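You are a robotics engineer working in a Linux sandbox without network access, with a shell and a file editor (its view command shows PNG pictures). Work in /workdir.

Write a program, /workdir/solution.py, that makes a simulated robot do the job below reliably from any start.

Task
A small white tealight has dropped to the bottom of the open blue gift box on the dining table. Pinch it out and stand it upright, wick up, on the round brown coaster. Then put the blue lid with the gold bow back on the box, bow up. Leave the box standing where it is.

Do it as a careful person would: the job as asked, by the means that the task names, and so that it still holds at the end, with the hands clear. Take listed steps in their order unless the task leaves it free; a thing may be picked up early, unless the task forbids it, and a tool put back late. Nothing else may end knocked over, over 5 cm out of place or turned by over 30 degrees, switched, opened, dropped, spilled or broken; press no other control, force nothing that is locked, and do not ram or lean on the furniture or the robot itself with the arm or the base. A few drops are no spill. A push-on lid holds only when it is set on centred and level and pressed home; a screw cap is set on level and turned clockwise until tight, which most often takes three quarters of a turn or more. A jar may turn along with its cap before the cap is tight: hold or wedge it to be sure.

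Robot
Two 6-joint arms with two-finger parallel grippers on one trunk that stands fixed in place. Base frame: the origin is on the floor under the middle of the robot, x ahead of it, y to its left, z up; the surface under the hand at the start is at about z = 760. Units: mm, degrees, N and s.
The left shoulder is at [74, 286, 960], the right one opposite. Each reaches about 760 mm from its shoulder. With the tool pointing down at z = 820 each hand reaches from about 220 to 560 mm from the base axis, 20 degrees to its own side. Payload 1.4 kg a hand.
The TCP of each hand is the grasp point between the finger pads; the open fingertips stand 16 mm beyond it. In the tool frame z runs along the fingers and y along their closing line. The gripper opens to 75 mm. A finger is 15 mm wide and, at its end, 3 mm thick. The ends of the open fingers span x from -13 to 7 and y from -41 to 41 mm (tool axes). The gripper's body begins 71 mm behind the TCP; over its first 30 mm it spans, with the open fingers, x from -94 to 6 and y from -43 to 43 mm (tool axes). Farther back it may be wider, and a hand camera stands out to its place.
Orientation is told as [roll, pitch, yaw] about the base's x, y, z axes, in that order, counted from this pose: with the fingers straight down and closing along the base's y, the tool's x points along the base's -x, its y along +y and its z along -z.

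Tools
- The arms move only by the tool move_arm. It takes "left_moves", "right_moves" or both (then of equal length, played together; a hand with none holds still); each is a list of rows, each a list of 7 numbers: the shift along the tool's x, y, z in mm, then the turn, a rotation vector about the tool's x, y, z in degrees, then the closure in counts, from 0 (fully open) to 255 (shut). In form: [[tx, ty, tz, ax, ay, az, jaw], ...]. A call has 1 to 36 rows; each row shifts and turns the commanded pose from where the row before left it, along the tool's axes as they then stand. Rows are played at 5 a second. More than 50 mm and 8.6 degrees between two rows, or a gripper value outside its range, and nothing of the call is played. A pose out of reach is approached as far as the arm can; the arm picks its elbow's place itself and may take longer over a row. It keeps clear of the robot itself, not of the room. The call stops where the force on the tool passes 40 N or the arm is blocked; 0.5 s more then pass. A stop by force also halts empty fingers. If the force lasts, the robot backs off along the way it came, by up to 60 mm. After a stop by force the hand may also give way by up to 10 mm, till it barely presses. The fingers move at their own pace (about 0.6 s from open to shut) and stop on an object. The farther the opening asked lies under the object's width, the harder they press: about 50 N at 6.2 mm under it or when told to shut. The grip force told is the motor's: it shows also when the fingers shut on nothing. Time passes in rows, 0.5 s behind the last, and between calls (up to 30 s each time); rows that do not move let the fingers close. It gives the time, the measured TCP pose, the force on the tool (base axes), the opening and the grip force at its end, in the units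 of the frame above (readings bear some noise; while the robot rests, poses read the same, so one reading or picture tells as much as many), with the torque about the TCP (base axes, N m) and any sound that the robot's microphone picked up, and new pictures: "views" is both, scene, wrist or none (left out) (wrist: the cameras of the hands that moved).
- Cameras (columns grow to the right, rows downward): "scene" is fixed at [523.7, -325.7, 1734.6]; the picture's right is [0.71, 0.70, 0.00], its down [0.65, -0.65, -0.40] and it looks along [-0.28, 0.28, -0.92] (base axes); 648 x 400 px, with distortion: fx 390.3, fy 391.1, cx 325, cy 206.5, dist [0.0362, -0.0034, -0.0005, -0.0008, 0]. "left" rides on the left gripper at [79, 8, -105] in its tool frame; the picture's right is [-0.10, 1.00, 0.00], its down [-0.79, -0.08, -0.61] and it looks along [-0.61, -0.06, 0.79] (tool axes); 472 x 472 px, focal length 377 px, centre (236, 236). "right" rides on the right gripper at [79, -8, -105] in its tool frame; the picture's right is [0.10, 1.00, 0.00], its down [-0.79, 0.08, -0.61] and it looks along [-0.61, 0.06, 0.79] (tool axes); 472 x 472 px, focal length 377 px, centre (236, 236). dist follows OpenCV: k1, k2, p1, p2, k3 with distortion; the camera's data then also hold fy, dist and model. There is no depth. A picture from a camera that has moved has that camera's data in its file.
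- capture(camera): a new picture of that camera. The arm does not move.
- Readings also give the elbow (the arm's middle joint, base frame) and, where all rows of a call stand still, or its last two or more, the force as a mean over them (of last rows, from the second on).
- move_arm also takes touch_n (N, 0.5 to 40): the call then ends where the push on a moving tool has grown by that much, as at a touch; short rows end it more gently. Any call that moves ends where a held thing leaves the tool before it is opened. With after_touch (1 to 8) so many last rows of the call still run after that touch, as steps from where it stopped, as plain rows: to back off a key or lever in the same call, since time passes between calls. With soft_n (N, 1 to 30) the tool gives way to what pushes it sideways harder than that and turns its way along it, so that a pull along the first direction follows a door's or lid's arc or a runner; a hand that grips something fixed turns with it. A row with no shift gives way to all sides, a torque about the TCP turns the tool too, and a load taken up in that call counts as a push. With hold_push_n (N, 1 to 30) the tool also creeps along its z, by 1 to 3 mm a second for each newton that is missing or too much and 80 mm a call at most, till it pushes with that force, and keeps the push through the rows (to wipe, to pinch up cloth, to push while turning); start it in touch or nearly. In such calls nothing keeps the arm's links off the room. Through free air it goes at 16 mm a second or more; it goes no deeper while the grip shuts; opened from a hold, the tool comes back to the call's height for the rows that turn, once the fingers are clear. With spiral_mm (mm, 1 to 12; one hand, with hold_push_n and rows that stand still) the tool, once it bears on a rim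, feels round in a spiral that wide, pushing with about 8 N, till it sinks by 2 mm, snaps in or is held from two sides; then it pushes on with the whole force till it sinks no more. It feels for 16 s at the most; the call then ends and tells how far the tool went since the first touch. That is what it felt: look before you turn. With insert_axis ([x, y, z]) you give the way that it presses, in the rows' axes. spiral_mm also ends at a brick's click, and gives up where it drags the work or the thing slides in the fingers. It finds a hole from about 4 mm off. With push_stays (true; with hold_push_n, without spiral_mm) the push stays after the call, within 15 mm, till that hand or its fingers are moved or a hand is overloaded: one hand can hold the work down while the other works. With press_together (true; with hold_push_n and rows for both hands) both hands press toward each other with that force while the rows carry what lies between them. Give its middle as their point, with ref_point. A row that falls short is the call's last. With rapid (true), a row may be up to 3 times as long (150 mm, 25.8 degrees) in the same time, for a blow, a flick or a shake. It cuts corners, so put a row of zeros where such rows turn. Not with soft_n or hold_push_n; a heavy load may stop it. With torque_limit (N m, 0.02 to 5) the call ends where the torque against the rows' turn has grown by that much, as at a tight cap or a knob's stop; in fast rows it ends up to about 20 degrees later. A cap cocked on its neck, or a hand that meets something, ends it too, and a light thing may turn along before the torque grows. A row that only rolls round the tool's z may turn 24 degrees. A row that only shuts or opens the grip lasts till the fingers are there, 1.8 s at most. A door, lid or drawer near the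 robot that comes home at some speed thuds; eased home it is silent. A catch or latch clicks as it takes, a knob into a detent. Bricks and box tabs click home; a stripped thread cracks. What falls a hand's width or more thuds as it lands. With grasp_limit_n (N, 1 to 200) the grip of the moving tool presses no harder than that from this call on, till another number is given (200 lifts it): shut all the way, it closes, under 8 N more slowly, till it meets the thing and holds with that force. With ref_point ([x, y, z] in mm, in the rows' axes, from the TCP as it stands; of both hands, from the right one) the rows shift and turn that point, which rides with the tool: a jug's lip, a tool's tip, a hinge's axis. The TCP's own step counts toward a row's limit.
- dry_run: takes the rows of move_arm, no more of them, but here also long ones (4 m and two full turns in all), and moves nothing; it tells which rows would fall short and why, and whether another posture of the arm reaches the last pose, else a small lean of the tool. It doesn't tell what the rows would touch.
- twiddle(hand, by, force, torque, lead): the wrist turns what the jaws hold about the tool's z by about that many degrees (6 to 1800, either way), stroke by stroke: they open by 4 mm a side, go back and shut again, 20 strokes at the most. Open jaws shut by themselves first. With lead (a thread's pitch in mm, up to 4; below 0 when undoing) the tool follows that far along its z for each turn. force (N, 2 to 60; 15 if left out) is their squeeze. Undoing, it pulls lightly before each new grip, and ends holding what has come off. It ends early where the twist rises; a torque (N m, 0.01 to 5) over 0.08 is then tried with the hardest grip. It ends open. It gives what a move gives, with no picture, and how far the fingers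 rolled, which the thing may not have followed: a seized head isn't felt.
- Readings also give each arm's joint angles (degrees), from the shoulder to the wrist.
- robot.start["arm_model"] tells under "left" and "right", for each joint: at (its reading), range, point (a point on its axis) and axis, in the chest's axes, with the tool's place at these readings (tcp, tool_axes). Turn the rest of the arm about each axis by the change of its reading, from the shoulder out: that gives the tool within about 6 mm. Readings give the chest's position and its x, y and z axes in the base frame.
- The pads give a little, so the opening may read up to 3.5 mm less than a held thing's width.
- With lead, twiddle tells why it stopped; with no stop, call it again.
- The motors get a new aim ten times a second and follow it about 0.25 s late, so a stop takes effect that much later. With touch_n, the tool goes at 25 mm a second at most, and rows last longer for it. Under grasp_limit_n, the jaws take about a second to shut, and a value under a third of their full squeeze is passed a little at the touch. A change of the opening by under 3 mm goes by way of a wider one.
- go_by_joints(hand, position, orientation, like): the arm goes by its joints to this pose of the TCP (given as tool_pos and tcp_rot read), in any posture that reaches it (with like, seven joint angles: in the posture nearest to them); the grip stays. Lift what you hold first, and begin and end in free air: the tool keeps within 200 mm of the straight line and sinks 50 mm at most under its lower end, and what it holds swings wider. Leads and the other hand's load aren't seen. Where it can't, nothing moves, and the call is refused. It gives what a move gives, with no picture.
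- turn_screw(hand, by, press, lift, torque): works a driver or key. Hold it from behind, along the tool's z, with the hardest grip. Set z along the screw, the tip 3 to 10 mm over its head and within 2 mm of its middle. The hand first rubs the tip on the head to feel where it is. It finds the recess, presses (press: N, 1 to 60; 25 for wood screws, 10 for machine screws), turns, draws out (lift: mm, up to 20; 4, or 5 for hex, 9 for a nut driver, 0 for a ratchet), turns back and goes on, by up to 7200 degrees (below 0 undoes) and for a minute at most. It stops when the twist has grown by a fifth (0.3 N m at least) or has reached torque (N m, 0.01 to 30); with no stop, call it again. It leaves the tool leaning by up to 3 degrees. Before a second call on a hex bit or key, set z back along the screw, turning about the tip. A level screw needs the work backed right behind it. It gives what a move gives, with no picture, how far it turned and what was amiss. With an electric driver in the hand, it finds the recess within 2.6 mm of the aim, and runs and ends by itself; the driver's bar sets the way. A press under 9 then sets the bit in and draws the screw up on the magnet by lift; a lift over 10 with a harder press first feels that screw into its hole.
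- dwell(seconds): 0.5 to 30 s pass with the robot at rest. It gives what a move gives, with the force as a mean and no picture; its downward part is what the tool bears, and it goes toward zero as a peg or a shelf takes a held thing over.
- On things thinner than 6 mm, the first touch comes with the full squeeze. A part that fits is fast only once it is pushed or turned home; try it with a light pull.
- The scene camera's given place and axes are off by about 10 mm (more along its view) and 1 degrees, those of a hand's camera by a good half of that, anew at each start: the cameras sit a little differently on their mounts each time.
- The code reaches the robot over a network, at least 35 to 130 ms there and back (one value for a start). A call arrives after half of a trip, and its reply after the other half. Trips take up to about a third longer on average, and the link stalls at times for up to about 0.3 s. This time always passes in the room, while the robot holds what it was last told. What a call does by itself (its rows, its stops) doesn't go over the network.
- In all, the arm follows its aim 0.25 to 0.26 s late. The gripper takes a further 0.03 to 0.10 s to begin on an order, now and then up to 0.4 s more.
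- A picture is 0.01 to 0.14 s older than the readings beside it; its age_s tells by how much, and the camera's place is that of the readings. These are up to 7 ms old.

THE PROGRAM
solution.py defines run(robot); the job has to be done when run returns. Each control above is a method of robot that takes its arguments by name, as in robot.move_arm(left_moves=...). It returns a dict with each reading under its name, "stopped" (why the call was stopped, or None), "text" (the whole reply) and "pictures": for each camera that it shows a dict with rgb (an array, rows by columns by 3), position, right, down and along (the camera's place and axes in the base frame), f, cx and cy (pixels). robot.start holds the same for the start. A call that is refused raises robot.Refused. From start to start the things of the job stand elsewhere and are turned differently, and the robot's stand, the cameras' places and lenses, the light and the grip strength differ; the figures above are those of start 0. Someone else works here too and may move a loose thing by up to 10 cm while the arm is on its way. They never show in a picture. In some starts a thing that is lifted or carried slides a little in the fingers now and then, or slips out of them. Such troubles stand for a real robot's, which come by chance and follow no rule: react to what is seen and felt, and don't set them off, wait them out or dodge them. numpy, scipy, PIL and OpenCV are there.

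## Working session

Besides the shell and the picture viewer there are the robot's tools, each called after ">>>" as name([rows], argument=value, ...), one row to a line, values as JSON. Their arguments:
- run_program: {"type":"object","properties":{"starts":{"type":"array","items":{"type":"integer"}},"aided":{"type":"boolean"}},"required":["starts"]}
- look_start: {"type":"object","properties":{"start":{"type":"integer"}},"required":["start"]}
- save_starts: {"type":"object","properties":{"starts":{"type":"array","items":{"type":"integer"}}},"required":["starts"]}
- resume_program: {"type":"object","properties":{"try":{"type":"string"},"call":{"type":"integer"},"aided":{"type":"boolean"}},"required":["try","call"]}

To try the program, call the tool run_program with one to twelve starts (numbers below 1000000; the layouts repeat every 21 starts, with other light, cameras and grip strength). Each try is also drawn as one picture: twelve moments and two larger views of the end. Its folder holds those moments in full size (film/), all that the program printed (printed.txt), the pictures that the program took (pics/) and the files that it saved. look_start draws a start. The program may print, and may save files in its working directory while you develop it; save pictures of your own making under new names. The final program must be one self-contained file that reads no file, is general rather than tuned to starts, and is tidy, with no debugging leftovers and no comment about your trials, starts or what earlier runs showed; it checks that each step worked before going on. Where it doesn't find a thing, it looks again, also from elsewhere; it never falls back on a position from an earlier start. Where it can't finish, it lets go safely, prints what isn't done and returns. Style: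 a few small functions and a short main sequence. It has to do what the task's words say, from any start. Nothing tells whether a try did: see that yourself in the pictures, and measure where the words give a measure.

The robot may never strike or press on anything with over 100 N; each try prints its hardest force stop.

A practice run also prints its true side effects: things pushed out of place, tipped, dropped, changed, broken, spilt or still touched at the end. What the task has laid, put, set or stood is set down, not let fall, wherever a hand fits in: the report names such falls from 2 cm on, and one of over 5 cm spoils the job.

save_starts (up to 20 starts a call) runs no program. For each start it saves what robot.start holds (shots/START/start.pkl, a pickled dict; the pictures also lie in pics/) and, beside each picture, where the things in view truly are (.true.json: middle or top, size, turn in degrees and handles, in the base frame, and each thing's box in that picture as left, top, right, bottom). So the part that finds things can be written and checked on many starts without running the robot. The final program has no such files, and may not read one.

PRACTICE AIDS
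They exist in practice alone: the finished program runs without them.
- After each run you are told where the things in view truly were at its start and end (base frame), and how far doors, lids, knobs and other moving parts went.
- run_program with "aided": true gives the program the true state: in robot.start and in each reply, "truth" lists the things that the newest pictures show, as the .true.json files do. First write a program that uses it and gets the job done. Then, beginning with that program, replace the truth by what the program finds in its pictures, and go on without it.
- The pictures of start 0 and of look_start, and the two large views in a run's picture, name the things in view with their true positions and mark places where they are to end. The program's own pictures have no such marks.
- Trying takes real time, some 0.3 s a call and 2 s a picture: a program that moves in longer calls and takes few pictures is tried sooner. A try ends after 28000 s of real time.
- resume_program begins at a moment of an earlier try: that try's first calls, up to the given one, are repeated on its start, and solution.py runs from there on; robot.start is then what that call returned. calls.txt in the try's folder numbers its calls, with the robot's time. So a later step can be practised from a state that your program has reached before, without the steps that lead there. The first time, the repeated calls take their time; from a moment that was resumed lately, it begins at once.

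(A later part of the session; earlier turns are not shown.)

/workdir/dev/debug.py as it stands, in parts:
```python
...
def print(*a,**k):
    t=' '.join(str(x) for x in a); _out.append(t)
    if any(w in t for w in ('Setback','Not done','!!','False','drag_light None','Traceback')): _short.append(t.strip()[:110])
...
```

```bash
cd /workdir; cat src/c_disc.py src/d_arm.py
```

```text
# ---------------------------------------------------------------- coaster and tealight

def circle(radius, count=32):
    angles = np.linspace(0, 2 * np.pi, count, endpoint=False)
    return radius * np.c_[np.cos(angles), np.sin(angles), 0 * angles]


def find_disc(view, image, middle, span, height, radii, contrast, least=0.67):
    """The pose of the foot of a thing whose top is evenly bright at two radii and darker at the third, or None."""
    step = 1 if np.max(span) < 70 else 2.5
    pattern = np.array([circle(radius) for radius in radii])
    spots, (core, rim, beyond) = scan(view, image, middle + height * Z, span, step, pattern)
    falls = np.clip((rim - beyond - abs(core - rim)) / contrast, -1, 1)
    scores = np.nansum(falls, 0) / np.maximum(np.isfinite(falls).sum(0), 0.7 * len(falls))
    peak = (scores >= scores.max() - 0.05) & (norm(spots - spots[scores.argmax()], axis=1) < 4 * step)
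    return frame(spots[peak].mean(0) - height * Z) if scores.max() > least else None


def cork(view, middle, blur):
    """An image in which cork is bright, with its grain blurred by `blur` mm at `middle`."""
    sigma = blur * view.focal[0] / norm(view.pose[:3, 3] - middle)
    image = cv2.GaussianBlur(view.brightness(0) + view.brightness(1), (0, 0), sigma)
    return np.where(view.hue() > 0.3, np.nan, image)


def find_coaster(view, middle, span, least=0.67):
    return find_disc(view, cork(view, middle, 2), middle, span, COASTER_HEIGHT, (36, 44, 56), 0.2, least)


def track_coaster(view, coaster):
    """The coaster wherever it has been moved to, or else, though shaded or partly hidden, about where it was."""
    found = find_coaster(view, coaster[:3, 3], 150)
    return find_coaster(view, coaster[:3, 3], 50, 0.5) if found is None else found


def measure_coaster(view, coaster):
    """The coaster's pose, with its height taken from how large it looks."""
    out = circle(1, 48)
    rim = np.c_[COASTER_RADIUS * out + COASTER_HEIGHT * Z, np.cross(Z, out), out, np.zeros(len(out))]
    pose = fit(view, coaster, lambda eye: rim, 120 * cork(view, coaster[:3, 3], 1.3), (10, 1), (10, 6, 4, 3))[1]
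    return frame(pose[:3, 3]) if norm((pose - coaster)[:3, 3]) < 25 else coaster


def find_light(view, middle, span):
    wax = cv2.GaussianBlur(np.minimum(view.brightness(0) + 0.1, view.brightness(2)), (0, 0), 0.7)
    return find_disc(view, wax, middle, span, WAX_HEIGHT, (9, 15, 20.5), 0.12)


def find_light_in(view, box):
    rim = [(BOX_HALF - 2) * (out + along) + BOX_HEIGHT * Z for out, along in SIDES]
    view.rgb[~view.covered(apply(box, rim))] = np.nan
    return find_light(view, apply(box, BOX_FLOOR * Z), 60)


def shows_wick(view, light):
    wax = [sample(view.brightness(1), view.pixels(apply(light, circle(radius) + WAX_HEIGHT * Z)))
           for radius in (1, 2, 3, 4, 5, 6, 13)]
    return np.min(wax[:-1]) < np.median(wax[-1]) - 0.35


# ---------------------------------------------------------------- arms

class Setback(Exception):
    """A step did not work out."""


def need(value, trouble):
    if value is None or np.ndim(value) == 0 and not value:
        raise Setback(trouble)
    return value


class Linkage:
    """One arm's kinematics: a turning base, three pitch joints, a wrist yaw and a roll."""

    def __init__(self, start, name):
        model, chest = start['arm_model'][name], np.array(start['chest position'])
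        points, axes = np.array(model['point']) + chest, np.array(model['axis'])
        wrist = points[5] + axes[5] * ((points[6] - points[5]) @ axes[5])
        self.side, self.base = -axes[0, 2], np.r_[points[0, :2], points[1, 2]]
        links = np.diff([self.base, points[1], points[3], points[4], wrist], axis=0)
        self.lengths = norm(links, axis=1)
        self.wrist = np.array(model['tool_axes']) @ (wrist - model['tcp'] - chest)
        self.bend = model['at'][3] - np.degrees(np.arccos(links[1] @ links[2] / self.lengths[1:3].prod()))
        self.limits = np.delete(model['range'], 2, 0)

    def solve(self, poses):
        """Joint angles for the poses, and roughly how many mm they are from being out of reach."""
        offset, upper, fore, hand = self.lengths
        x, y, z = np.moveaxis(poses[..., :3, 3] + poses[..., :3, :3] @ self.wrist - self.base, -1, 0)
        swing = np.arctan2(y, x)
        cos, sin = np.cos(swing)[..., None], np.sin(swing)[..., None]
        ahead = cos * poses[..., 0, :] + sin * poses[..., 1, :]
        across = cos * poses[..., 1, :] - sin * poses[..., 0, :]
        pitch = np.arctan2(ahead[..., 2], poses[..., 2, 2]) % (2 * np.pi)
        r, z = np.hypot(x, y) - offset - hand * np.sin(pitch), z - hand * np.cos(pitch)
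        elbow = np.arccos(np.clip((r * r + z * z - upper ** 2 - fore ** 2) / (2 * upper * fore), -1, 1))
        shoulder = np.arctan2(r, z) - np.arctan2(fore * np.sin(elbow), upper + fore * np.cos(elbow))
        angles = np.degrees(np.stack([
            -self.side * swing, shoulder, elbow, pitch - shoulder - elbow, self.side * np.arcsin(across[..., 2]),
            -self.side * np.arctan2(across[..., 0], across[..., 1])], -1)) + [0, 0, self.bend, -self.bend, 90, 0]
        room = np.minimum(angles - self.limits[:, 0], self.limits[:, 1] - angles).min(-1)
        return angles, np.minimum(upper + fore - np.hypot(r, z), 2 * room)

    def within_reach(self, pose):
        """The pose, with the fingers tipped outward as far as it takes to reach it."""
        axis = np.cross(pose[:3, 3] - self.base, Z)
        tips = Rotation.from_rotvec(np.outer(range(21), axis / norm(axis)), degrees=True).as_matrix()
        poses = frame(pose[:3, 3], tips @ pose[:3, :3])
        return poses[np.argmax(self.solve(poses)[1] > 5)]

    def forward(self, angles):
        swing, shoulder, elbow, pitch, yaw, roll = angles
        slopes = np.radians([90, shoulder, shoulder + elbow - self.bend, shoulder + elbow + pitch])
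        wrist = self.lengths @ np.c_[np.sin(slopes), 0 * slopes, np.cos(slopes)]
        hand = Rotation.from_euler('YXZ', [shoulder + elbow + pitch, self.side * (90 - yaw), -self.side * roll], True)
        return frame(self.base) @ spin(-self.side * swing) @ frame(wrist, hand.as_matrix()) @ frame(-self.wrist)


FINGER_EDGES = np.vstack([
    edge(np.multiply(a, [1, side, 1]), np.multiply(b, [1, side, 1]), side * outward * Y, count=count, trim=0.15)
    for side in (1, -1) for a, b, outward, count in [
        ((5, 37.5, 16), (-6.2, 37.5, 16), -1, 4), ((-6.2, 37.5, 16), (-25.8, 37.95, -5.2), -1, 10),
        ((5, 40.4, 16.5), (4.9, 45.3, -10.35), 1, 10), ((4.9, 45.3, -10.35), (5, 51.7, -26), 1, 8)]])
CAMERA_ROD = np.vstack([line((-10, y, -121), (80, y, -121), (80, y, -104), count=16) for y in (-12, 12)])
JOINT_PLAY = np.array([0.2, 0.48, 0.4, 0.32, 0.28, 0.22])
JOINT_SAG = np.array([0, -0.05, 0.25, -0.1, 0, 0])
OPEN, SAFE_HEIGHT = 75, TABLE + 150


def clearance(poses, opening, box):
    """How far the hand keeps from the box's walls in each pose, inside or beside it, and its camera from the table."""
    local, half = inv(box) @ poses, np.vstack(hand_outline(opening))
    hand, rod = apply(local, np.vstack([half, half * [1, -1, 1]])), apply(local, CAMERA_ROD)
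    inside = np.sign(BOX_HALF - abs(local[:, :2, 3]).max(1, keepdims=True))
    hand_gap = np.maximum(inside * (BOX_HALF - abs(hand[..., :2]).max(2)) - 1.5, hand[..., 2] - BOX_HEIGHT)
    rod_gap = np.maximum(abs(BOX_HALF - abs(rod[..., :2]).max(2)) - 4, rod[..., 2] - BOX_HEIGHT)
    return np.min([hand_gap.min(1), rod_gap.min(1), rod[..., 2].min(1) - 20], 0)


class Arm:
    """An arm whose readings are corrected by what its camera sees."""

    def __init__(self, robot, name):
        self.robot, self.name, self.reply = robot, name, robot.start
        self.linkage = Linkage(robot.start, name)
        self.turn_error, self.shift_error = np.eye(3), np.zeros(3)
        self.command, self.opening, self.source = self.reading(), OPEN, None
        view = View(robot.start['pictures'][name])
        self.mount = self.given_mount = inv(self.reading()) @ view.pose
        self.mount_share = 0
        self.calibrate(view)

    def reading(self):
        turn = Rotation.from_euler('xyz', self.reply[self.name + '_tcp_rot'], degrees=True)
        return frame(self.reply[self.name + '_tool_pos'], turn.as_matrix() @ DOWN)

    def width(self):
        return self.reply[self.name + '_grip_width']

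    def corrected(self, poses, sign=1):
        """True poses for poses as read, or with sign -1 the other way round. The error pivots on the wrist."""
        result = np.array(poses)
        result[..., :3, :3] = (self.turn_error if sign > 0 else self.turn_error.T) @ poses[..., :3, :3]
        result[..., :3, 3] += sign * self.shift_error + (poses - result)[..., :3, :3] @ self.linkage.wrist
        return result

    def pose(self):
        return self.corrected(self.reading())

    def margin(self, poses):
        """Roughly how many mm the poses are from being out of reach, or from bringing the camera to the shoulder."""
        lens = (poses @ self.mount)[..., :2, 3] - self.linkage.base[:2]
        return np.minimum(self.linkage.solve(self.corrected(poses, -1))[1], norm(lens, axis=-1) - 85)

    def correct(self, seen, true):
        """Correct the readings, given that a thing seen or held at `seen` really is at `true`."""
        real, read = true @ inv(seen) @ self.pose(), self.reading()
        self.turn_error = real[:3, :3] @ read[:3, :3].T
        self.shift_error = apply(real, self.linkage.wrist) - apply(read, self.linkage.wrist)
        return true

    def calibrate(self, view):
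        """Find how the camera sits on the hand from the outline of the open fingers."""
        dark = view.rgb.min(2) - 2 * view.rgb.max(2)
        lens = self.given_mount[:3, 3]
        edges, view.pose = FINGER_EDGES - np.r_[lens, np.zeros(7)], self.given_mount
        for shift in (0 * Z, 7 * Z, -7 * Z, 14 * Z, -14 * Z, 5 * Y, -5 * Y, 5 * X, -5 * X):
            if self.mount_share < 0.95:
                share, pose = fit(view, frame(lens + shift), lambda eye: edges, dark, (8, 0.6))
                if share > self.mount_share:
                    self.mount_share, self.mount = share, frame(lens) @ inv(pose) @ self.given_mount

    def look(self):
        view = View(self.robot.capture(camera=self.name)['pictures'][self.name])
        hand = self.corrected(view.pose @ inv(self.given_mount))
        if self.opening == OPEN:
            self.calibrate(view)
        view.pose = hand @ self.mount
        finger = hand_outline(self.width())[0]
        finger = np.vstack([finger, finger * [1, 0, 1] + self.width() / 2 * Y])
        for side in (1, -1):
            view.rgb[view.covered(apply(hand, finger * [1, side, 1]), 3)] = np.nan
        return view

    def play(self, steps):
        jaw = round(255 * (1 - self.opening / OPEN))
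        self.reply = self.robot.move_arm(**{self.name + '_moves': [[*map(float, step), jaw] for step in steps]})
        for step in steps:
            self.command = self.command @ twist(step)
        if self.reply['stopped'] or 'out of reach' in self.reply['text']:
            self.command = self.reading()
        need(not self.reply['stopped'], f"the {self.name} arm stopped: {self.reply['stopped']}")

    def grip(self, opening):
        self.opening = opening
        self.play([np.zeros(6)])

    def send(self, command, pace):
        """Command a straight move in rows of at most `pace` mm."""
        shift, turn = np.split(untwist(inv(self.command) @ command), 2)
        count = int(np.clip(np.ceil(max(norm(shift) / pace, norm(turn) / min(8, pace / 3))), 1, 36))
        self.play([np.r_[Rotation.from_rotvec(-turn * row / count, degrees=True).apply(shift), turn] / count
                   for row in range(count)])

    def move(self, target, pace=35, settle=0):
        """Go straight to `target`, leading each joint by its friction. Gives how far off the hand ended."""
        goal, now = self.linkage.within_reach(self.corrected(target, -1)), self.reading()
        back = untwist(inv(goal) @ now)
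        back *= 25 / max(25, norm(back[:3]), 3 * norm(back[3:]))
        (wanted, before, present, aimed), margins = self.linkage.solve(
            np.array([goal, goal @ twist(back), now, self.command]))
        need(margins[0] > -3, f'the {self.name} arm does not reach')
        lead, last = np.clip(aimed - present, -1, 1), wanted - before
        lead += (np.sign(last) * JOINT_PLAY - JOINT_SAG - lead) * np.minimum(1, abs(last) / 0.4)
        self.send(self.linkage.forward(wanted + lead) if margins[0] > 5 else goal, pace)
        for _ in range(settle):
            miss = self.reading()[:3, 3] - goal[:3, 3]
            if 1.5 < norm(miss) < 8:
                self.send(frame(-miss) @ self.command, pace)
        miss = self.reading()[:3, 3] - goal[:3, 3]
        need(norm(miss) < 35, f'the {self.name} arm fell short')
        return miss

    def rise(self, height=SAFE_HEIGHT):
        lack = height - self.pose()[2, 3]
        if lack > 15:
            self.send(self.linkage.within_reach(up(lack) @ self.command), 25)

    def travel(self, target):
        """Go to a pose low over the table by way of a safe height."""
        self.rise()
        self.move(up(max(SAFE_HEIGHT - target[2, 3], 0)) @ target)
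        if target[2, 3] < SAFE_HEIGHT:
            self.move(target, 25)

    def take(self, narrowest, widest):
        """Shut the fingers, and open them again unless they meet a thing of such a width."""
        self.source = self.pose(), self.opening
        self.grip(0)
        if not narrowest < self.width() < widest:
            self.release()

    def holds(self):
        return self.opening == 0 and self.width() > 5

    def release(self):
        self.grip(self.source[1])

    def retreat(self):
        """Put back whatever the hand holds, and get clear."""
        if self.holds():
            self.grip(0)
        if self.holds():
            if norm(self.pose()[:2, 3] - self.source[0][:2, 3]) > 25:
                self.rise(SAFE_HEIGHT + 40)
                self.move(up(140) @ self.source[0], 20)
            self.move(self.source[0], 12)
            self.release()
        self.park()

    def park(self):
        rest = aim([300, 330 * self.linkage.side, TABLE + 200], 0, 15)
        if norm(self.reading()[:3, 3] - rest[:3, 3]) > 20:
            self.rise(SAFE_HEIGHT + 20)
            self.opening = OPEN
            self.move(self.corrected(rest))

    def bearing(self, point):
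        x, y = point[:2] - self.linkage.base[:2]
        return np.degrees(np.arctan2(y, x))

    def watch(self, point, yaw=None, tilt=12, distance=290):
        """Take a picture of `point` from as near that yaw and tilt as the arm reaches."""
        yaw, off_axis = self.bearing(point) if yaw is None else yaw, np.radians(20)
        sight = self.given_mount[:3, 3] * [1, 0, 1] + distance * (np.cos(off_axis) * Z - np.sin(off_axis) * X)
        changes = np.array(list(product(range(-90, 91, 15), range(-20, 36, 4), range(-20, 21, 5))))
        poses = aim(point, *(changes + [yaw, tilt, 0]).T) @ frame(-sight)
        poses[:, 2, 3] = np.maximum(poses[:, 2, 3], SAFE_HEIGHT - 10)
        costs = norm(changes * [0.5, 1, 1], axis=1) + 1000 * (self.margin(poses) < 10)
        self.rise()
        self.opening = 0 if self.holds() else OPEN
        self.move(poses[costs.argmin()])
        return self.look()

    def choose(self, poses, costs, box, opening, room, shift=0 * Z):
        """The best score and pose of those that are in reach and `room` clear of the box, also when shifted."""
        shifted = frame(shift) @ poses
        gaps = np.minimum(clearance(poses, opening, box), clearance(shifted, opening, box))
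        margins = np.min([self.margin(each) for each in (poses, shifted, up(45) @ poses)], 0)
        scores = np.minimum(gaps, 11) + np.minimum(margins, 40) / 8 - costs
        scores[(gaps < room) | (margins < 6)] = -np.inf
        return scores.max(), poses[scores.argmax()] if np.isfinite(scores.max()) else None
```

```bash
cd /workdir; cat src/e_job.py; cat dev/debug.py; cat dev/drop.py
```

```text
# ---------------------------------------------------------------- the table

WHOLE_TABLE = np.array([480, 0, TABLE]), (260, 600)


class Table:
    """What is known of the table, in a frame that both arms share by looking at the box."""

    def __init__(self, robot):
        self.robot, self.arms = robot, (Arm(robot, 'left'), Arm(robot, 'right'))
        self.box, self.lid_place, self.scene_error = None, None, np.eye(4)

    def other(self, arm):
        return self.arms[arm is self.arms[0]]

    def clear(self):
        for arm in self.arms:
            arm.retreat()

    def overview(self):
        view = View(self.robot.capture(camera='scene')['pictures']['scene'])
        view.pose = self.scene_error @ view.pose
        return view

    def search(self, finder, name):
        """Find a thing anywhere on the table, from above and with each hand's camera."""
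        self.clear()
        found = finder(self.overview(), *WHOLE_TABLE)
        for (ahead, tilt), across, arm in product(((300, 0), (480, 15)), (330, 100, 500), self.arms):
            if found is None:
                spot = np.array([ahead, across * arm.linkage.side, TABLE])
                found = finder(arm.watch(spot, tilt=tilt, distance=380), spot + 80 * X, 200)
                found = finder(self.overview(), *WHOLE_TABLE) if found is None else found
                arm.park()
        return need(found, f'the {name} is not in sight')

    def survey(self):
        """Find the box, and set both arms' readings and the scene camera right by it."""
        box = rough = standing(self.search(find_box, 'box'))
        for arm in sorted(self.arms, key=lambda arm: norm(arm.linkage.base - rough[:3, 3])):
            view = arm.watch(apply(box, 50 * Z))
            seen = track(view, [box], box_edges, 20, 0.8)
            seen = need(find_box(view, box[:3, 3], 150) if seen is None else seen, 'the box is not where it was')
            box = standing(seen) if box is rough else box
            arm.correct(seen @ spin(90 * round((heading(box) - heading(seen)) / 90)), box)
            arm.park()
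        self.box, self.scene_error = box, frame((box - rough)[:3, 3]) @ self.scene_error

    def look_into_box(self, arm, yaw):
        """Renew the box's pose; give the tealight's pose in the box's frame, or None."""
        view = arm.watch(apply(self.box, 50 * Z), yaw, 10, 240)
        seen = need(track(view, [self.box], box_edges, least=0.4), 'the box is not where it was')
        self.box = arm.correct(seen, standing(seen))
        view.pose = inv(seen) @ view.pose
        return find_light_in(view, np.eye(4))


# ---------------------------------------------------------------- the tealight

BOX_OPENING, TABLE_OPENING, DRAG_OPENING, DRAG_PRESS = 48, 64, 1, 8
PINCH, PINCH_YAWS = np.array([-2, 0, 12]), np.arange(-135, 136, 15)


def in_box(light, box):
    return abs(apply(inv(box), light[:3, 3])[:2]).max() < BOX_HALF


def opening_for(light, box):
    return BOX_OPENING if in_box(light, box) else TABLE_OPENING


def pinches(light, yaws, tilts, leans=(0,)):
    """Hand poses with the fingers on either side of the tealight, and their yaws, tilts and leans."""
    yaw, tilt, lean = np.array(list(product(yaws, tilts, leans))).T
    return aim(apply(light, 10 * Z), yaw, tilt, lean) @ frame(-PINCH), yaw, tilt, lean


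def plan_placing(arm, coaster, box, held_tilt):
    light = coaster @ up(COASTER_HEIGHT + 1)
    poses, yaw, tilt, _ = pinches(light, range(-120, 121, 10), held_tilt + np.arange(0, 31, 3))
    poses[:, 2, 3] += LIGHT_RADIUS * np.sin(np.radians(tilt - held_tilt))
    costs = (tilt - held_tilt) / 2 + abs(yaw - arm.bearing(coaster[:3, 3])) / 100
    return arm.choose(poses, costs, box, BOX_OPENING + 6, 12)


def plan_pinch(arm, light, box, yaws):
    """Near the box's middle, where dragging would gain nothing, the hand makes do with less room."""
    poses, yaw, tilt, lean = pinches(light, yaws, np.arange(10, 46, 2.5), (-8, 0, 8))
    room = 3 + min(norm((light - box)[:2, 3]), 14) / 4
    return arm.choose(poses, abs(tilt - 25) / 10 + abs(lean) / 4 + abs(yaw) / 200, box, opening_for(light, box), room)


def plan_drag(arm, light, box, yaws):
    """A pose with the fingertips on the tealight's top, and a shift that draws it toward the box's middle.

    The fingertips stand behind the wick: in front of it they would roll the tealight over.
    """
    offset = (box - light)[:3, 3] * [1, 1, 0]
    need(in_box(light, box) and norm(offset) > 2, 'the tealight is out of reach')
    way = offset / norm(offset)
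    yaw, tilt, lean = np.array(list(product(yaws, range(-15, 46, 5), range(-25, 26, 5)))).T
    poses = aim(apply(light, LIGHT_HEIGHT * Z) - 5 * way, yaw, tilt, lean) @ frame((-4, 0, -16))
    for length, room in ((30, 7), (22, 5), (15, -8)):
        pull = way * min(length, 0.85 * norm(offset))
        pose = arm.choose(poses, (abs(tilt - 15) + abs(lean)) / 20, box, 0, room, pull)[1]
        if pose is not None:
            return pose, pull
    raise Setback('the tealight is out of reach')


def arm_for(table, light, coaster):
    """The arm that best reaches both the tealight and the coaster."""
    light = table.box @ up(BOX_FLOOR) if in_box(light, table.box) else light
    arm = max(table.arms, key=lambda arm: max(plan_placing(arm, coaster, table.box, 25)[0], -50) + max(
        plan_pinch(arm, light, table.box, heading(table.box) + PINCH_YAWS)[0], -100))
    table.other(arm).park()
    return arm


def locate_light(table, coaster):
    """The tealight's pose: in the box, seen from several sides if need be, or else on the table or the coaster."""
    arm = arm_for(table, table.box, coaster)
    for yaw in (0, 55, -55):
        light = table.look_into_box(arm, heading(table.box) + yaw)
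        if light is not None:
            return table.box @ light
    arm.park()
    view = table.overview()
    seen = track(view, [table.box], box_edges)
    light = None if seen is None else find_light_in(view, seen)
    if light is not None:
        return table.box @ inv(seen) @ light
    light = table.search(find_light, 'tealight')
    return up(COASTER_HEIGHT) @ light if norm((light - coaster)[:2, 3]) < COASTER_RADIUS else light


def look_at_light(table, arm, light, yaw):
    """The tealight's pose, seen with the hand turned as it will be for the work."""
    if in_box(light, table.box):
        light, closer = inv(table.box) @ light, table.look_into_box(arm, yaw)
        return table.box @ (light if closer is None else closer)
    for tilt in (10, -15):
        view = arm.watch(light[:3, 3], yaw, tilt, 230)
        closer = find_light(view, light[:3, 3], 60)
        if closer is not None and shows_wick(view, closer):
            return closer
    raise Setback('the tealight has gone')


def drag_light(arm, pose, pull):
    """Draw the tealight away from the wall with the fingertips on its top. The soft arm lags, so it is led on."""
    arm.opening = DRAG_OPENING
    arm.travel(up(25) @ pose)
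    above = 4 + min(arm.move(up(4) @ pose, 8)[2], 6)
    arm.send(up(-above - DRAG_PRESS) @ arm.command, 5)
    goal = arm.pose()[:3, 3] + pull
    for _ in range(4):
        rest = goal - arm.pose()[:3, 3]
        if rest @ pull < 4 * norm(pull) or rest[2] > 4:
            break
        arm.send(frame(rest * [1, 1, 0] * min(1, 18 / norm(rest))) @ arm.command, 5)
    arm.move(up(3) @ arm.pose(), 8)
    arm.rise()


def pinch_light(arm, pose, opening):
    """Whether the tealight was where it had been seen and is now lifted."""
    arm.opening = opening
    arm.travel(up(95) @ pose)
    arm.move(up(22) @ pose, 20, settle=2)
    landed_on_it = arm.move(pose, 8)[2] > 8 and opening == BOX_OPENING
    if not landed_on_it:
        arm.take(33, 41)
    arm.rise()
    return arm.holds()


def fetch_light(table, coaster):
    """Gives the arm that has lifted the tealight."""
    for _ in range(8):
        light, yaws = locate_light(table, coaster), heading(table.box) + PINCH_YAWS
        arm = arm_for(table, light, coaster)
        pose = plan_pinch(arm, light, table.box, yaws)[1]
        pose = plan_drag(arm, light, table.box, yaws)[0] if pose is None else pose
        yaws = [heading(pose)]
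        light = look_at_light(table, arm, light, yaws[0])
        pose = plan_pinch(arm, light, table.box, yaws)[1]
        if pose is None:
            drag_light(arm, *plan_drag(arm, light, table.box, yaws))
        elif pinch_light(arm, pose, opening_for(light, table.box)):
            return arm
    raise Setback('the tealight was not caught')


def place_light(arm, coaster, box):
    def plan():
        return need(plan_placing(arm, coaster, box, tilt_of(arm.source[0]))[1], 'the coaster is out of reach')

    def past_light(view):
        cup = np.vstack([circle(LIGHT_RADIUS + 3) + height * Z for height in (-13, 10)])
        view.rgb[view.covered(apply(arm.pose(), PINCH) + cup)] = np.nan
        return view

    view = past_light(arm.watch(coaster[:3, 3], heading(plan()), tilt_of(plan())))
    coaster = need(track_coaster(view, coaster), 'the coaster is not where it was')
    for _ in range(3):
        arm.travel(up(50) @ plan())
        view = past_light(arm.look())
        before, coaster = coaster, need(track_coaster(view, coaster), 'the coaster has gone')
        if norm(coaster - before) < 25:
            break
    coaster = measure_coaster(view, coaster)
    arm.move(up(15) @ plan(), 15, settle=1)
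    need(arm.holds(), 'the tealight slipped out')
    arm.move(plan(), 6)
    arm.grip(BOX_OPENING + 6)
    arm.rise()
    return standing(coaster)


def light_stands(arm, coaster, yaw):
    view = arm.watch(coaster[:3, 3], arm.bearing(coaster[:3, 3]) + yaw, distance=230)
    coaster = track_coaster(view, coaster)
    light = None if coaster is None else find_light(view, apply(coaster, COASTER_HEIGHT * Z), 30)
    return light is not None and norm((light - coaster)[:2, 3]) < 20 and shows_wick(view, light)


def stand_light(table):
    table.survey()
    coaster = table.search(find_coaster, 'coaster')
    arm = fetch_light(table, coaster)
    coaster = place_light(arm, coaster, table.box)
    need(any(light_stands(arm, coaster, yaw) for yaw in (0, 45, -45)), 'the tealight does not stand on the coaster')


# ---------------------------------------------------------------- the lid

KNOT, KNOT_OPENING, LID_CORNER = (LID_SKIRT + 12) * Z, 45, 66
KNOT_TILTS = np.tile(np.arange(20, 46, 5), 2)
KNOT_GRIPS = aim(KNOT, np.repeat([0, 180], 6), KNOT_TILTS) @ frame((3, 0, -9))


def grip_margins(arm, lid, box):
    """For each grip on the bow's knot, how well the arm reaches the lid there and a little above."""
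    poses = lid @ KNOT_GRIPS
    margins = np.minimum(arm.margin(poses), arm.margin(up(60) @ poses))
    return np.where(clearance(poses, KNOT_OPENING, box) > 10, np.minimum(margins, 40), -100)


def plan_seating(table, lid):
    """The best (margin, arm, grip, lid's goal) for taking the lid straight onto the box."""
    plans = []
    for arm, quarter in product(table.arms, (0, 90, 180, 270)):
        goal = table.box @ up(LID_SEAT) @ spin(quarter)
        margins = np.minimum(grip_margins(arm, lid, table.box), grip_margins(arm, goal, table.box))
        plans += [(margin - abs(tilt - 25) / 4, arm, grip, goal)
                  for margin, tilt, grip in zip(margins, KNOT_TILTS, KNOT_GRIPS)
                  if heading(goal @ grip) * arm.linkage.side < 25]
    return max(plans, key=lambda plan: plan[0])


def plan_lid(table, lid):
    """Straight onto the box if an arm can do that, or else first turned on the table so that one can."""
    plans = [plan_seating(table, lid)]
    if plans[0][0] < 5:
        away = (table.lid_place - table.box)[:3, 3] * [1, 1, 0]
        place = table.box[:3, 3] + away * max(1, 200 / norm(away))
        for arm, yaw in product(table.arms, range(0, 360, 15)):
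            goal = frame(place) @ spin(yaw)
            margins = np.minimum(grip_margins(arm, lid, table.box), grip_margins(arm, goal, table.box))
            margins = margins - abs(KNOT_TILTS - 25) / 4 - abs((yaw - heading(lid) + 180) % 360 - 180) / 30
            score = min(margins.max(), plan_seating(table, goal)[0]) - 5
            plans.append((score, arm, KNOT_GRIPS[margins.argmax()], goal))
    score, *plan = max(plans, key=lambda plan: plan[0])
    need(score > -20, 'the lid is out of reach')
    return plan


def lies_flat(lid):
    return slope_of(lid) < 8 and lid[2, 3] < TABLE + 25


def level_on_lid(arm, seen):
    """The lid's pose; where it lies flat on the table, the arm's readings are set right by it."""
    need(seen, 'the lid is not where it was')
    return arm.correct(seen, standing(seen)) if lies_flat(seen) else seen


def locate_lid(table):
    """The lid's pose as a hand's camera sees it. The box is surveyed anew, unless the lid covers it."""
    lid = table.search(find_lid, 'lid')
    if norm((lid - table.box)[:2, 3]) > 110:
        table.survey()
    lid = standing(lid) if lid[2, 3] < TABLE + 25 else lid
    arm = plan_seating(table, lid)[1]
    view = arm.watch(apply(lid, LID_SKIRT * Z))
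    seen = track(view, [lid], lid_edges, 20, 0.85)
    lid = level_on_lid(arm, find_lid(view, lid[:3, 3], 150) if seen is None else seen)
    if lies_flat(lid) or table.lid_place is None:
        table.lid_place = lid
    return lid


def lid_in_hand(arm, held):
    """The lid's pose in the tool frame, which is about `held` unless it has slid."""
    need(arm.holds(), 'the lid slipped out')
    guesses = [arm.pose() @ held @ frame(KNOT) @ twist([0, 0, 0, 0, swing, 0]) @ frame(-KNOT) for swing in (0, -12, 12)]
    now = inv(arm.pose()) @ need(track(arm.look(), guesses, lid_edges, 6), 'the lid hangs askew')
    need(norm(apply(now, KNOT) - apply(held, KNOT)) < 18, 'the lid hangs askew')
    return now


def take_lid(arm, lid, grip):
    """Grip the bow's knot. Gives the lid's pose in the tool frame."""
    view = arm.watch(apply(lid, LID_SKIRT * Z), heading(lid @ grip), 20, 240)
    lid = level_on_lid(arm, track(view, [lid], lid_edges, 20))
    arm.travel(lid @ up(35) @ grip)
    lid = level_on_lid(arm, track(arm.look(), [lid], lid_edges))
    arm.opening = KNOT_OPENING
    arm.move(lid @ grip, 12, settle=2)
    lid = need(track(arm.look(), [lid], lid_edges), 'the lid is not where it was')
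    if norm((lid @ grip - arm.pose())[:3, 3]) > 3:
        arm.move(lid @ grip, 6, settle=2)
    held = inv(arm.pose()) @ lid
    arm.take(10, 21)
    need(arm.holds(), 'the fingers missed the bow')
    return held


def lift_lid(arm, held):
    height = max(SAFE_HEIGHT + 30, (arm.pose() @ held)[2, 3] + 110)
    arm.send(up(30) @ arm.command, 10)
    arm.rise(height)
    return lid_in_hand(arm, held)


def push_lid(arm, held, box):
    """Whether the lid lay cocked on the box, where lifting could take the box along, and is now pushed home."""
    lid = arm.pose() @ held
    askew = (heading(lid) - heading(box) + 45) % 90 - 45
    if norm((lid - box @ up(LID_SEAT))[:3, 3]) > 28 or abs(askew) > 8:
        return False
    arm.move(standing(lid) @ up(LID_SEAT - 10) @ inv(held), 5)
    return (arm.pose() @ lid_in_hand(arm, held))[2, 3] < TABLE + LID_SEAT + 5


def lay_lid(arm, held, goal):
    arm.move(up(130) @ goal @ inv(held), 20)
    arm.move(up(20) @ goal @ inv(lid_in_hand(arm, held)), 20)
    arm.move(up(-2) @ goal @ inv(lid_in_hand(arm, held)), 8)
    arm.release()
    arm.rise()


def watch_from_side(observer, box, arm):
    side = observer.linkage.side
    observer.watch(apply(box, 36 * Z), side * min(-55, side * heading(arm.pose()) - 55), 43, 370)


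def lid_on_box(observer, box, guesses):
    """The lid's pose in the box's frame, as the other hand's camera sees both."""
    view = observer.look()
    seen = need(track(view, [box], covered_box_edges), 'the box is not where it was')
    need(slope_of(seen) < 7 and abs(seen[2, 3] - TABLE) < 20, 'the box does not stand on the table')
    observer.correct(seen, box)
    view.pose = inv(seen) @ view.pose
    return need(track(view, guesses, lid_edges, least=0.35), 'the lid is not in sight')


def hook_lid(arm, observer, held, box, goal):
    """Hook one corner of the tilted lid over the box's corner, draw it tight and level it. Whether it went on."""
    corner = np.sign(apply(inv(box), arm.linkage.base)) * [1, 1, 0]
    quarter = spin(heading(inv(box) @ goal))

    def hand(slope, outward, depth):
        hinge = corner * (LID_CORNER + outward) + (BOX_HEIGHT - depth) * Z
        lid = twist(np.r_[hinge, slope * np.cross(Z, corner) / norm(corner)]) @ frame(-LID_CORNER * corner)
        return box @ lid @ quarter @ inv(held)

    def measure():
        lid = lid_on_box(observer, box, [inv(box) @ arm.pose() @ held])
        arm.correct(arm.pose() @ held, box @ lid)
        hinge = apply(lid @ inv(quarter), LID_CORNER * corner)
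        return (hinge * corner - LID_CORNER) * abs(corner), BOX_HEIGHT - hinge[2], BOX_HEIGHT - lid[2, 3]

    measure()
    # From here on the lid may cling to the box, so after a setback it is left on the box and not carried back.
    arm.source = goal @ inv(held), KNOT_OPENING
    arm.move(hand(9, 6, -12), 15)
    measure()
    arm.move(hand(9, 6, 9), 8, settle=1)
    if measure()[1] < 4:
        return False
    for _ in range(3):
        arm.move(hand(9, -3, 10), 5)
        if measure()[0].max() < 0.5:
            break
    arm.move(hand(0, -4, 14), 5)
    return measure()[2] > 6


def seat_lid(arm, observer, held, box, goal):
    """Set the lid on the box and press it down. Gives its pose in the tool frame."""
    hover = up(60) @ goal
    arm.move(hover @ inv(held), 20)
    watch_from_side(observer, box, arm)
    for _ in range(4):
        held = lid_in_hand(arm, held)
        if hook_lid(arm, observer, held, box, goal):
            arm.move(up(-4) @ goal @ inv(held), 5, settle=1)
            return held
        arm.move(hover @ inv(held), 10)
    raise Setback('the lid does not go on')


def leave_lid(arm, observer, held, box):
    """Let go of the lid, and check that it sits level and home."""
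    seated = up(LID_SEAT) @ spin(90 * round(heading(inv(box) @ arm.pose() @ held) / 90))
    arm.move(up(2) @ arm.pose(), 5)
    arm.release()
    arm.rise(SAFE_HEIGHT + 50)
    lid = lid_on_box(observer, box, [up(height) @ seated for height in (0, 13, 26)])
    need(lid[2, 3] < LID_SEAT + 4 and slope_of(lid) < 3, 'the lid sits askew')


def shut_box(table):
    for _ in range(3):
        lid = locate_lid(table)
        arm, grip, goal = plan_lid(table, lid)
        observer = table.other(arm)
        observer.park()
        held = take_lid(arm, lid, grip)
        if push_lid(arm, held, table.box):
            watch_from_side(observer, table.box, arm)
        elif goal[2, 3] > TABLE + LID_SEAT / 2:
            held = seat_lid(arm, observer, lift_lid(arm, held), table.box, goal)
        else:
            lay_lid(arm, lift_lid(arm, held), goal)
            continue
        return leave_lid(arm, observer, held, table.box)
    raise Setback('the lid is out of reach')


# ---------------------------------------------------------------- the job

def attempt(table, step):
    """Try a step till it has worked; after each setback, put back what is held and look afresh."""
    for _ in range(6):
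        try:
            table.clear()
            step(table)
            return True
        except (Setback, table.robot.Refused) as trouble:
            print('Setback:', trouble)
    return False


def run(robot):
    table = Table(robot)
    if not attempt(table, stand_light):
        print('Not done: the tealight is not on the coaster, and the lid is not on the box.')
    elif not attempt(table, shut_box):
        print('Not done: the lid is not on the box.')
    attempt(table, Table.clear)


# ================= development wrapper
import pickle, sys, time, traceback
np.set_printoptions(precision=1, suppress=True, linewidth=220)
LOG=[]; _T0=time.time(); _out=[]; _print=print; _short=[]
def print(*a,**k):
    t=' '.join(str(x) for x in a); _out.append(t)
    if any(w in t for w in ('Setback','Not done','!!','False','drag_light None','Traceback')): _short.append(t.strip()[:110])
def _who(n=2):
    f=sys._getframe(n); out=[]
    while f and len(out)<3:
        if f.f_code.co_name not in ('wrapped','<genexpr>','<lambda>'): out.append(f.f_code.co_name)
        f=f.f_back
    return '<'.join(out)
def _p(T): return None if T is None else '%s y%.1f s%.1f'%(T[:3,3],heading(T),slope_of(T))
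def _truth(rep,names=('tealight','box lid','gift box','coaster')):
    return ' | '.join('%s %s y%s t%s'%(x['name'][-5:],x['centre'],x['yaw'],x['tilt']) for x in rep.get('truth') or [] if x['name'] in names and 'centre' in x)
_move=Arm.move
def _m(self,target,*a,**k):
    who=_who()
    try: return _move(self,target,*a,**k)
    finally: print('  move',self.name[0],who,'t=%.0f'%self.reply['clock'],target[:3,3],'y%.0f t%.0f'%(heading(target),tilt_of(target)),'m%.0f'%self.margin(target),'miss',(self.pose()-target)[:3,3],'w',self.width())
Arm.move=_m
_play=Arm.play
def _pl(self,steps):
    try: _play(self,steps)
    finally:
        r=self.reply
        if r['stopped'] or 'out of reach' in r['text']: print('  !!',self.name,r['stopped'],[l for l in r['text'].split('\n') if 'reach' in l or 'clear' in l])
Arm.play=_pl
_grip=Arm.grip
def _g(self,o): _grip(self,o); print('  grip',self.name[0],o,'->',self.width())
Arm.grip=_g
_look=Arm.look
def _l(self):
    v=_look(self); v.n=len(LOG); LOG.append(dict(hand=self.name,who=_who(),pose=v.pose.copy(),rgb=np.nan_to_num(v.rgb).astype(np.uint8),mask=np.isnan(v.rgb[...,0]),focal=v.focal,centre=v.centre,tool=self.pose(),width=self.width()))
    print('  look',v.n,self.name[0],_who(),'mount %.2f'%self.mount_share,_truth(self.robot.last)); return v
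Arm.look=_l
_correct=Arm.correct
def _c(self,seen,true):
    r=_correct(self,seen,true); print('    correct',self.name[0],untwist(inv(true)@seen),'=>',self.shift_error,Rotation.from_matrix(self.turn_error).as_rotvec(degrees=True)); return r
Arm.correct=_c
_track=track
def track(view,guesses,model,slack=10,least=0.5):
    global fit
    f0=fit; sh=[]
    def f(*a,**k): r=f0(*a,**k); sh.append(r[0]); return r
    fit=f
    try: r=_track(view,guesses,model,slack,least)
    finally: fit=f0
    print('    track',model.__name__,'%.2f'%max(sh),_p(r)); return r
def _wrap(name,fmt):
    f=globals()[name]
    def wrapped(*a,**k):
        r=f(*a,**k); print('   ',name,fmt(r)); return r
    globals()[name]=wrapped
_wrap('find_coaster',_p); _wrap('measure_coaster',_p); _wrap('find_light',_p); _wrap('shows_wick',str); _wrap('lid_in_hand',lambda r:(r[:3,3],Rotation.from_matrix(r[:3,:3]).as_euler('xyz',degrees=True))); _wrap('hook_lid',str); _wrap('push_lid',lambda r:'YES !!' if r else 'no'); _wrap('pinch_light',str); _wrap('drag_light',str)
_wrap('plan_lid',lambda r:(r[0].name,round(tilt_of(r[1])),_p(r[2])))
class _Spy:
    def __init__(s,r): s.r=r; s.start=r.start; s.Refused=r.Refused; s.last={}
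    def __getattr__(s,n):
        def f(**k): s.last=getattr(s.r,n)(**k); return s.last
        return f
_run=run
def run(robot):
    try: _run(_Spy(robot))
    except Exception: print(traceback.format_exc()); raise
    finally: pickle.dump(LOG,open('log.pkl','wb')); open('dbg.txt','w').write('\n'.join(_out)+'\n'); _print('; '.join(_short)[:900])

# ---- development only: loosen the fingers once, to practise the recovery
_play3=Arm.play; _dropped=[]
def _pl3(self,steps):
    f=sys._getframe(1); names=[]
    while f: names.append(f.f_code.co_name); f=f.f_back
    rng=np.random.default_rng(int(abs(self.robot.start['left_tool_pos'][0]*1000+self.robot.start['right_tool_pos'][1]*7777)))
    where,nth=DROPS[rng.integers(len(DROPS))]; frac=rng.uniform(0.25,1)
    if where in names and len(steps)>1 and self.holds() and len(_dropped)<=nth:
        _dropped.append(1)
        if len(_dropped)==nth+1:
            k=max(1,int(round(frac*len(steps)))); jaw=int(255*(1-(self.width()+9)/75))
            rows=[[*map(float,s),255] for s in steps[:k]]+[[0]*6+[jaw]]*4+[[0]*6+[255]]*3
            self.reply=self.robot.move_arm(**{self.name+'_moves':rows[-36:]})
            for s in steps[:k]: self.command=self.command@twist(s)
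            if self.reply['stopped']: self.command=self.reading()
            r=self.robot.capture(camera='scene')
            print('  !! DROP',where,nth,k,len(steps),_truth(r,('tealight',) if 'light' in where else ('box lid',)))
            raise Setback('dropped')
    _play3(self,steps)
Arm.play=_pl3
```

```bash
cd /workdir; ls runs | tail -15; d=$(ls -d runs/029_start95*); sed -n 60,90p $d/calls.txt | cut -c1-260; grep -n '!!' $d/dbg.txt | cut -c1-500; grep -h '!!' runs/*/dbg.txt | grep -v DROP | sed 's/[0-9.]\+/N/g' | cut -c1-420 | sort | uniq -c | sort -rn | head -20
```

```text
028_start84
028_start85
028_start86
028_start87
028_start88
028_start89
028_start90
029_start83
029_start87
029_start90
029_start91
029_start92
029_start93
029_start94
029_start95
60 73.8 s capture
61 73.9 s capture
62 74.3 s capture
63 75.8 s move_arm
64 75.8 s capture
65 77.3 s move_arm
66 78.0 s move_arm
67 78.1 s capture
68 80.8 s move_arm
69 80.9 s capture
70 83.6 s move_arm
71 84.4 s move_arm
72 85.7 s move_arm
73 87.1 s move_arm
74 87.9 s move_arm
75 90.0 s move_arm
76 90.8 s move_arm
77 90.8 s capture
78 94.6 s move_arm
79 96.5 s move_arm
80 97.3 s move_arm
81 98.0 s move_arm
82 98.8 s move_arm
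83 99.6 s move_arm
84 100.3 s move_arm
85 101.1 s move_arm
86 101.8 s move_arm
87 102.6 s move_arm
105:  !! DROP hook_lid 2 1 4 x lid [510.0, -206.0, 880.0] y-8.0 t15
111:  !! right None ["right hand out of reach, approached as far as the arm can: row 1 (row 1: the arm can't take that pose from this posture; short by 0.0 mm and 6.0 degrees)"]
      3   !! right stopped in row N (right hand): the held thing left the tool; the commanded pose is now the measured one []
      3     push_lid YES !!
      1   !! right None ["right hand out of reach, approached as far as the arm can: row N (row N: the arm can't take that pose from this posture; short by N mm and N degrees)"]
      1   !! left stopped in row N (left hand): the held thing left the tool; the commanded pose is now the measured one []
      1   !! left None ["left hand out of reach, approached as far as the arm can: row N (row N: the arm can't take that pose from this posture; short by N mm and N degrees)"]
```

```bash
cd /workdir; sed -n 100,135p runs/029_start95/dbg.txt | cut -c1-220; cat > solution.py <<'E'
import numpy as np
def run(robot):
    def show(r):
        print([l for l in r['text'].split('\n') if not any(k in l for k in ('left_','chest','elbow','torque','force','grip'))], r['stopped'])
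    r=robot.move_arm(right_moves=[[-40,0,0,0,0,0,0]]*14); show(r)
    r=robot.move_arm(right_moves=[[0,0,0,0,0,0,0]]); show(r)
    r=robot.move_arm(right_moves=[[40,0,0,0,0,0,0]]*5); show(r)
    r=robot.move_arm(right_moves=[[40,0,0,0,0,0,0]]*2); show(r)
    r=robot.move_arm(right_moves=[[0,0,0,0,8,0,0]]*10); show(r)
    r=robot.move_arm(right_moves=[[0,0,0,0,0,0,0]]); show(r)
    r=robot.move_arm(right_moves=[[0,0,0,0,-8,0,0]]*10); show(r)
E
```

```text
  look 18 l lid_on_box<measure<hook_lid mount 1.00 light [473.0, -430.0, 774.0] y-109.0 t0 | x lid [512.0, -208.0, 890.0] y0.0 t9 | t box [520.0, -196.0, 808.0] y-90.0 t0 | aster [469.0, -428.0, 763.0] y5.0 t0
    track covered_box_edges 0.93 [ 530.4 -179.9  760.2] y-1.0 s0.1
    correct l [ 0.1  0.1  0.2 -0.  -0.1  0.1] => [17.2 22.  -1.3] [ 0.3 -0.9 -3.8]
    track lid_edges 0.78 [ -5.   -9.8 103.7] y-0.1 s9.1
    correct r [-1.1  3.2  0.2  0.1  0.1  0.6] => [16.4 24.4 -6.6] [-3.6  3.1 -1.1]
  !! DROP hook_lid 2 1 4 x lid [510.0, -206.0, 880.0] y-8.0 t15
  move r hook_lid<seat_lid<shut_box t=81 [ 521.3 -182.3  908.1] y0 t32 m127 miss [ -7.4 -10.2   2. ] w 16.5
Setback: dropped
  move l park<retreat<clear t=84 [320.  352.8 958.7] y-4 t16 m60 miss [-0.1 -0.  -1.3] w 75.0
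  grip r 0 -> 16.5
  move r retreat<clear<attempt t=86 [ 524.5 -179.3  878.2] y-0 t25 m111 miss [14.3  6.6 30.2] w 16.5
  !! right None ["right hand out of reach, approached as far as the arm can: row 1 (row 1: the arm can't take that pose from this posture; short by 0.0 mm and 6.0 degrees)"]
  grip r 45 -> 45.2
  move r park<retreat<clear t=90 [ 307.1 -316.2  953.9] y-1 t12 m60 miss [-13.4  -5.3 -30.5] w 75.0
  move r park<retreat<clear t=91 [ 307.1 -316.2  953.9] y-1 t12 m60 miss [-13.5  -3.8 -31. ] w 75.0
    track lid_edges 0.88 [ 548.7 -167.7  848.3] y-2.0 s10.6
  move r watch<locate_lid<shut_box t=95 [ 480.9 -187.9 1032.8] y15 t16 m20 miss [-13.4  -4.6 -33.1] w 75.0
Setback: the right arm fell short
  move r park<retreat<clear t=96 [ 307.1 -316.2  953.9] y-1 t12 m60 miss [-16.6  -3.5 -31.4] w 75.0
Setback: the right arm fell short
  move r park<retreat<clear t=97 [ 307.1 -316.2  953.9] y-1 t12 m60 miss [-15.7  -3.9 -31.8] w 75.0
Setback: the right arm fell short
  move r park<retreat<clear t=98 [ 307.1 -316.2  953.9] y-1 t12 m60 miss [-15.4  -2.5 -31.8] w 75.0
Setback: the right arm fell short
  move r park<retreat<clear t=99 [ 307.1 -316.2  953.9] y-1 t12 m60 miss [-14.9  -2.  -32.1] w 75.0
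Setback: the right arm fell short
Not done: the lid is not on the box.
  move r park<retreat<clear t=100 [ 307.1 -316.2  953.9] y-1 t12 m60 miss [-14.6  -3.  -32.1] w 75.0
Setback: the right arm fell short
  move r park<retreat<clear t=100 [ 307.1 -316.2  953.9] y-1 t12 m60 miss [-14.6  -2.9 -32.1] w 75.0
Setback: the right arm fell short
  move r park<retreat<clear t=101 [ 307.1 -316.2  953.9] y-1 t12 m60 miss [-14.6  -2.9 -32. ] w 75.0
Setback: the right arm fell short
  move r park<retreat<clear t=102 [ 307.1 -316.2  953.9] y-1 t12 m60 miss [-14.2  -4.1 -31.3] w 75.0
  move r park<retreat<clear t=103 [ 307.1 -316.2  953.9] y-1 t12 m60 miss [-13.8  -3.7 -31.5] w 75.0
```

>>> run_program(starts=[0], aided=true)

```text
start 0: the program ran to its end; ended at 8 s after 7 calls; force stops 0; side effects: none; picture: runs/030_start0/film.png
truly, at the start (base frame, mm): tealight middle [470.0, -127.0, 772.0], turned -90.0 degrees; coaster top [329.0, -381.0, 766.0], turned 41.0 degrees; box lid middle [334.0, 157.0, 786.0], turned 117.0 degrees; gift box middle [470.0, -127.0, 808.0], turned -90.0 degrees; napkin ring middle [320.0, -247.0, 774.0], turned -90.0 degrees; coaster middle [329.0, -381.0, 763.0], turned 41.0 degrees
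truly, at the end (base frame, mm): tealight middle [470.0, -127.0, 772.0], turned -90.0 degrees; coaster top [329.0, -381.0, 766.0], turned 41.0 degrees; box lid middle [334.0, 157.0, 786.0], turned 117.0 degrees; gift box middle [470.0, -127.0, 808.0], turned -90.0 degrees; napkin ring middle [320.0, -247.0, 774.0], turned -90.0 degrees; coaster middle [329.0, -381.0, 763.0], turned 41.0 degrees
['clock: 1.0', 'right_tool_pos: [383.5, -225.1, 1012.7]', 'right_tcp_rot: [0.5, -0.4, -0.1]', 'right_joint angles: [11.3, 23.7, 0.0, 68.2, 87.6, 89.6, 11.5]', 'right hand out of reach, approached as far as the arm can: row 2 (row 2: joint 4 at its end (1 is at the shoulder); short by 16.0 mm and 0.0 degrees)', "right joints allow a turn about the tool's z of: [110.0, -130.0]"] None
['clock: 1.7', 'right_tool_pos: [383.8, -225.1, 1012.8]', 'right_tcp_rot: [0.5, -0.5, -0.1]', 'right_joint angles: [11.3, 23.7, 0.0, 68.2, 87.6, 89.6, 11.5]', "right joints allow a turn about the tool's z of: [110.0, -130.0]"] None
['clock: 3.3', 'right_tool_pos: [186.6, -225.4, 1012.2]', 'right_tcp_rot: [0.6, -0.2, 0.2]', 'right_joint angles: [23.2, -18.6, 0.0, 112.7, 85.5, 89.5, 23.1]', "right joints allow a turn about the tool's z of: [50.0, -110.0]"] None
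['clock: 4.2', 'right_tool_pos: [156.7, -224.1, 1012.0]', 'right_tcp_rot: [0.8, -0.4, 0.1]', 'right_joint angles: [27.9, -24.5, 0.0, 116.3, 87.5, 89.5, 27.7]', 'right hand out of reach, approached as far as the arm can: row 1 (row 1: joint 4 at its end (1 is at the shoulder); short by 9.0 mm and 0.0 degrees)', "right joints allow a turn about the tool's z of: [0.0, -80.0]"] None
['clock: 5.0', 'right_tool_pos: [156.8, -224.0, 1011.6]', 'right_tcp_rot: [0.7, -0.1, 0.1]', 'right_joint angles: [27.8, -24.3, 0.0, 116.3, 87.6, 89.4, 27.7]', 'right hand out of reach, approached as far as the arm can: row 1 (row 1: joint 4 at its end (1 is at the shoulder); short by 1.0 mm and 7.0 degrees)', "right joints allow a turn about the tool's z of: [0.0, -80.0]"] None
['clock: 5.8', 'right_tool_pos: [156.8, -224.0, 1011.6]', 'right_tcp_rot: [0.7, -0.1, 0.1]', 'right_joint angles: [27.8, -24.3, 0.0, 116.3, 87.6, 89.4, 27.7]', "right joints allow a turn about the tool's z of: [0.0, -80.0]"] None
['clock: 7.5', 'right_tool_pos: [156.7, -222.1, 1011.4]', 'right_tcp_rot: [2.0, -44.2, -0.6]', 'right_joint angles: [80.4, -47.3, 0.0, 129.0, 87.0, 133.0, 75.7]', 'right hand out of reach, approached as far as the arm can: row 6 (row 6: joint 4 at its end (1 is at the shoulder); short by 1.0 mm and 3.0 degrees)', "right joints allow a turn about the tool's z of: [10.0, -60.0]"] None
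```

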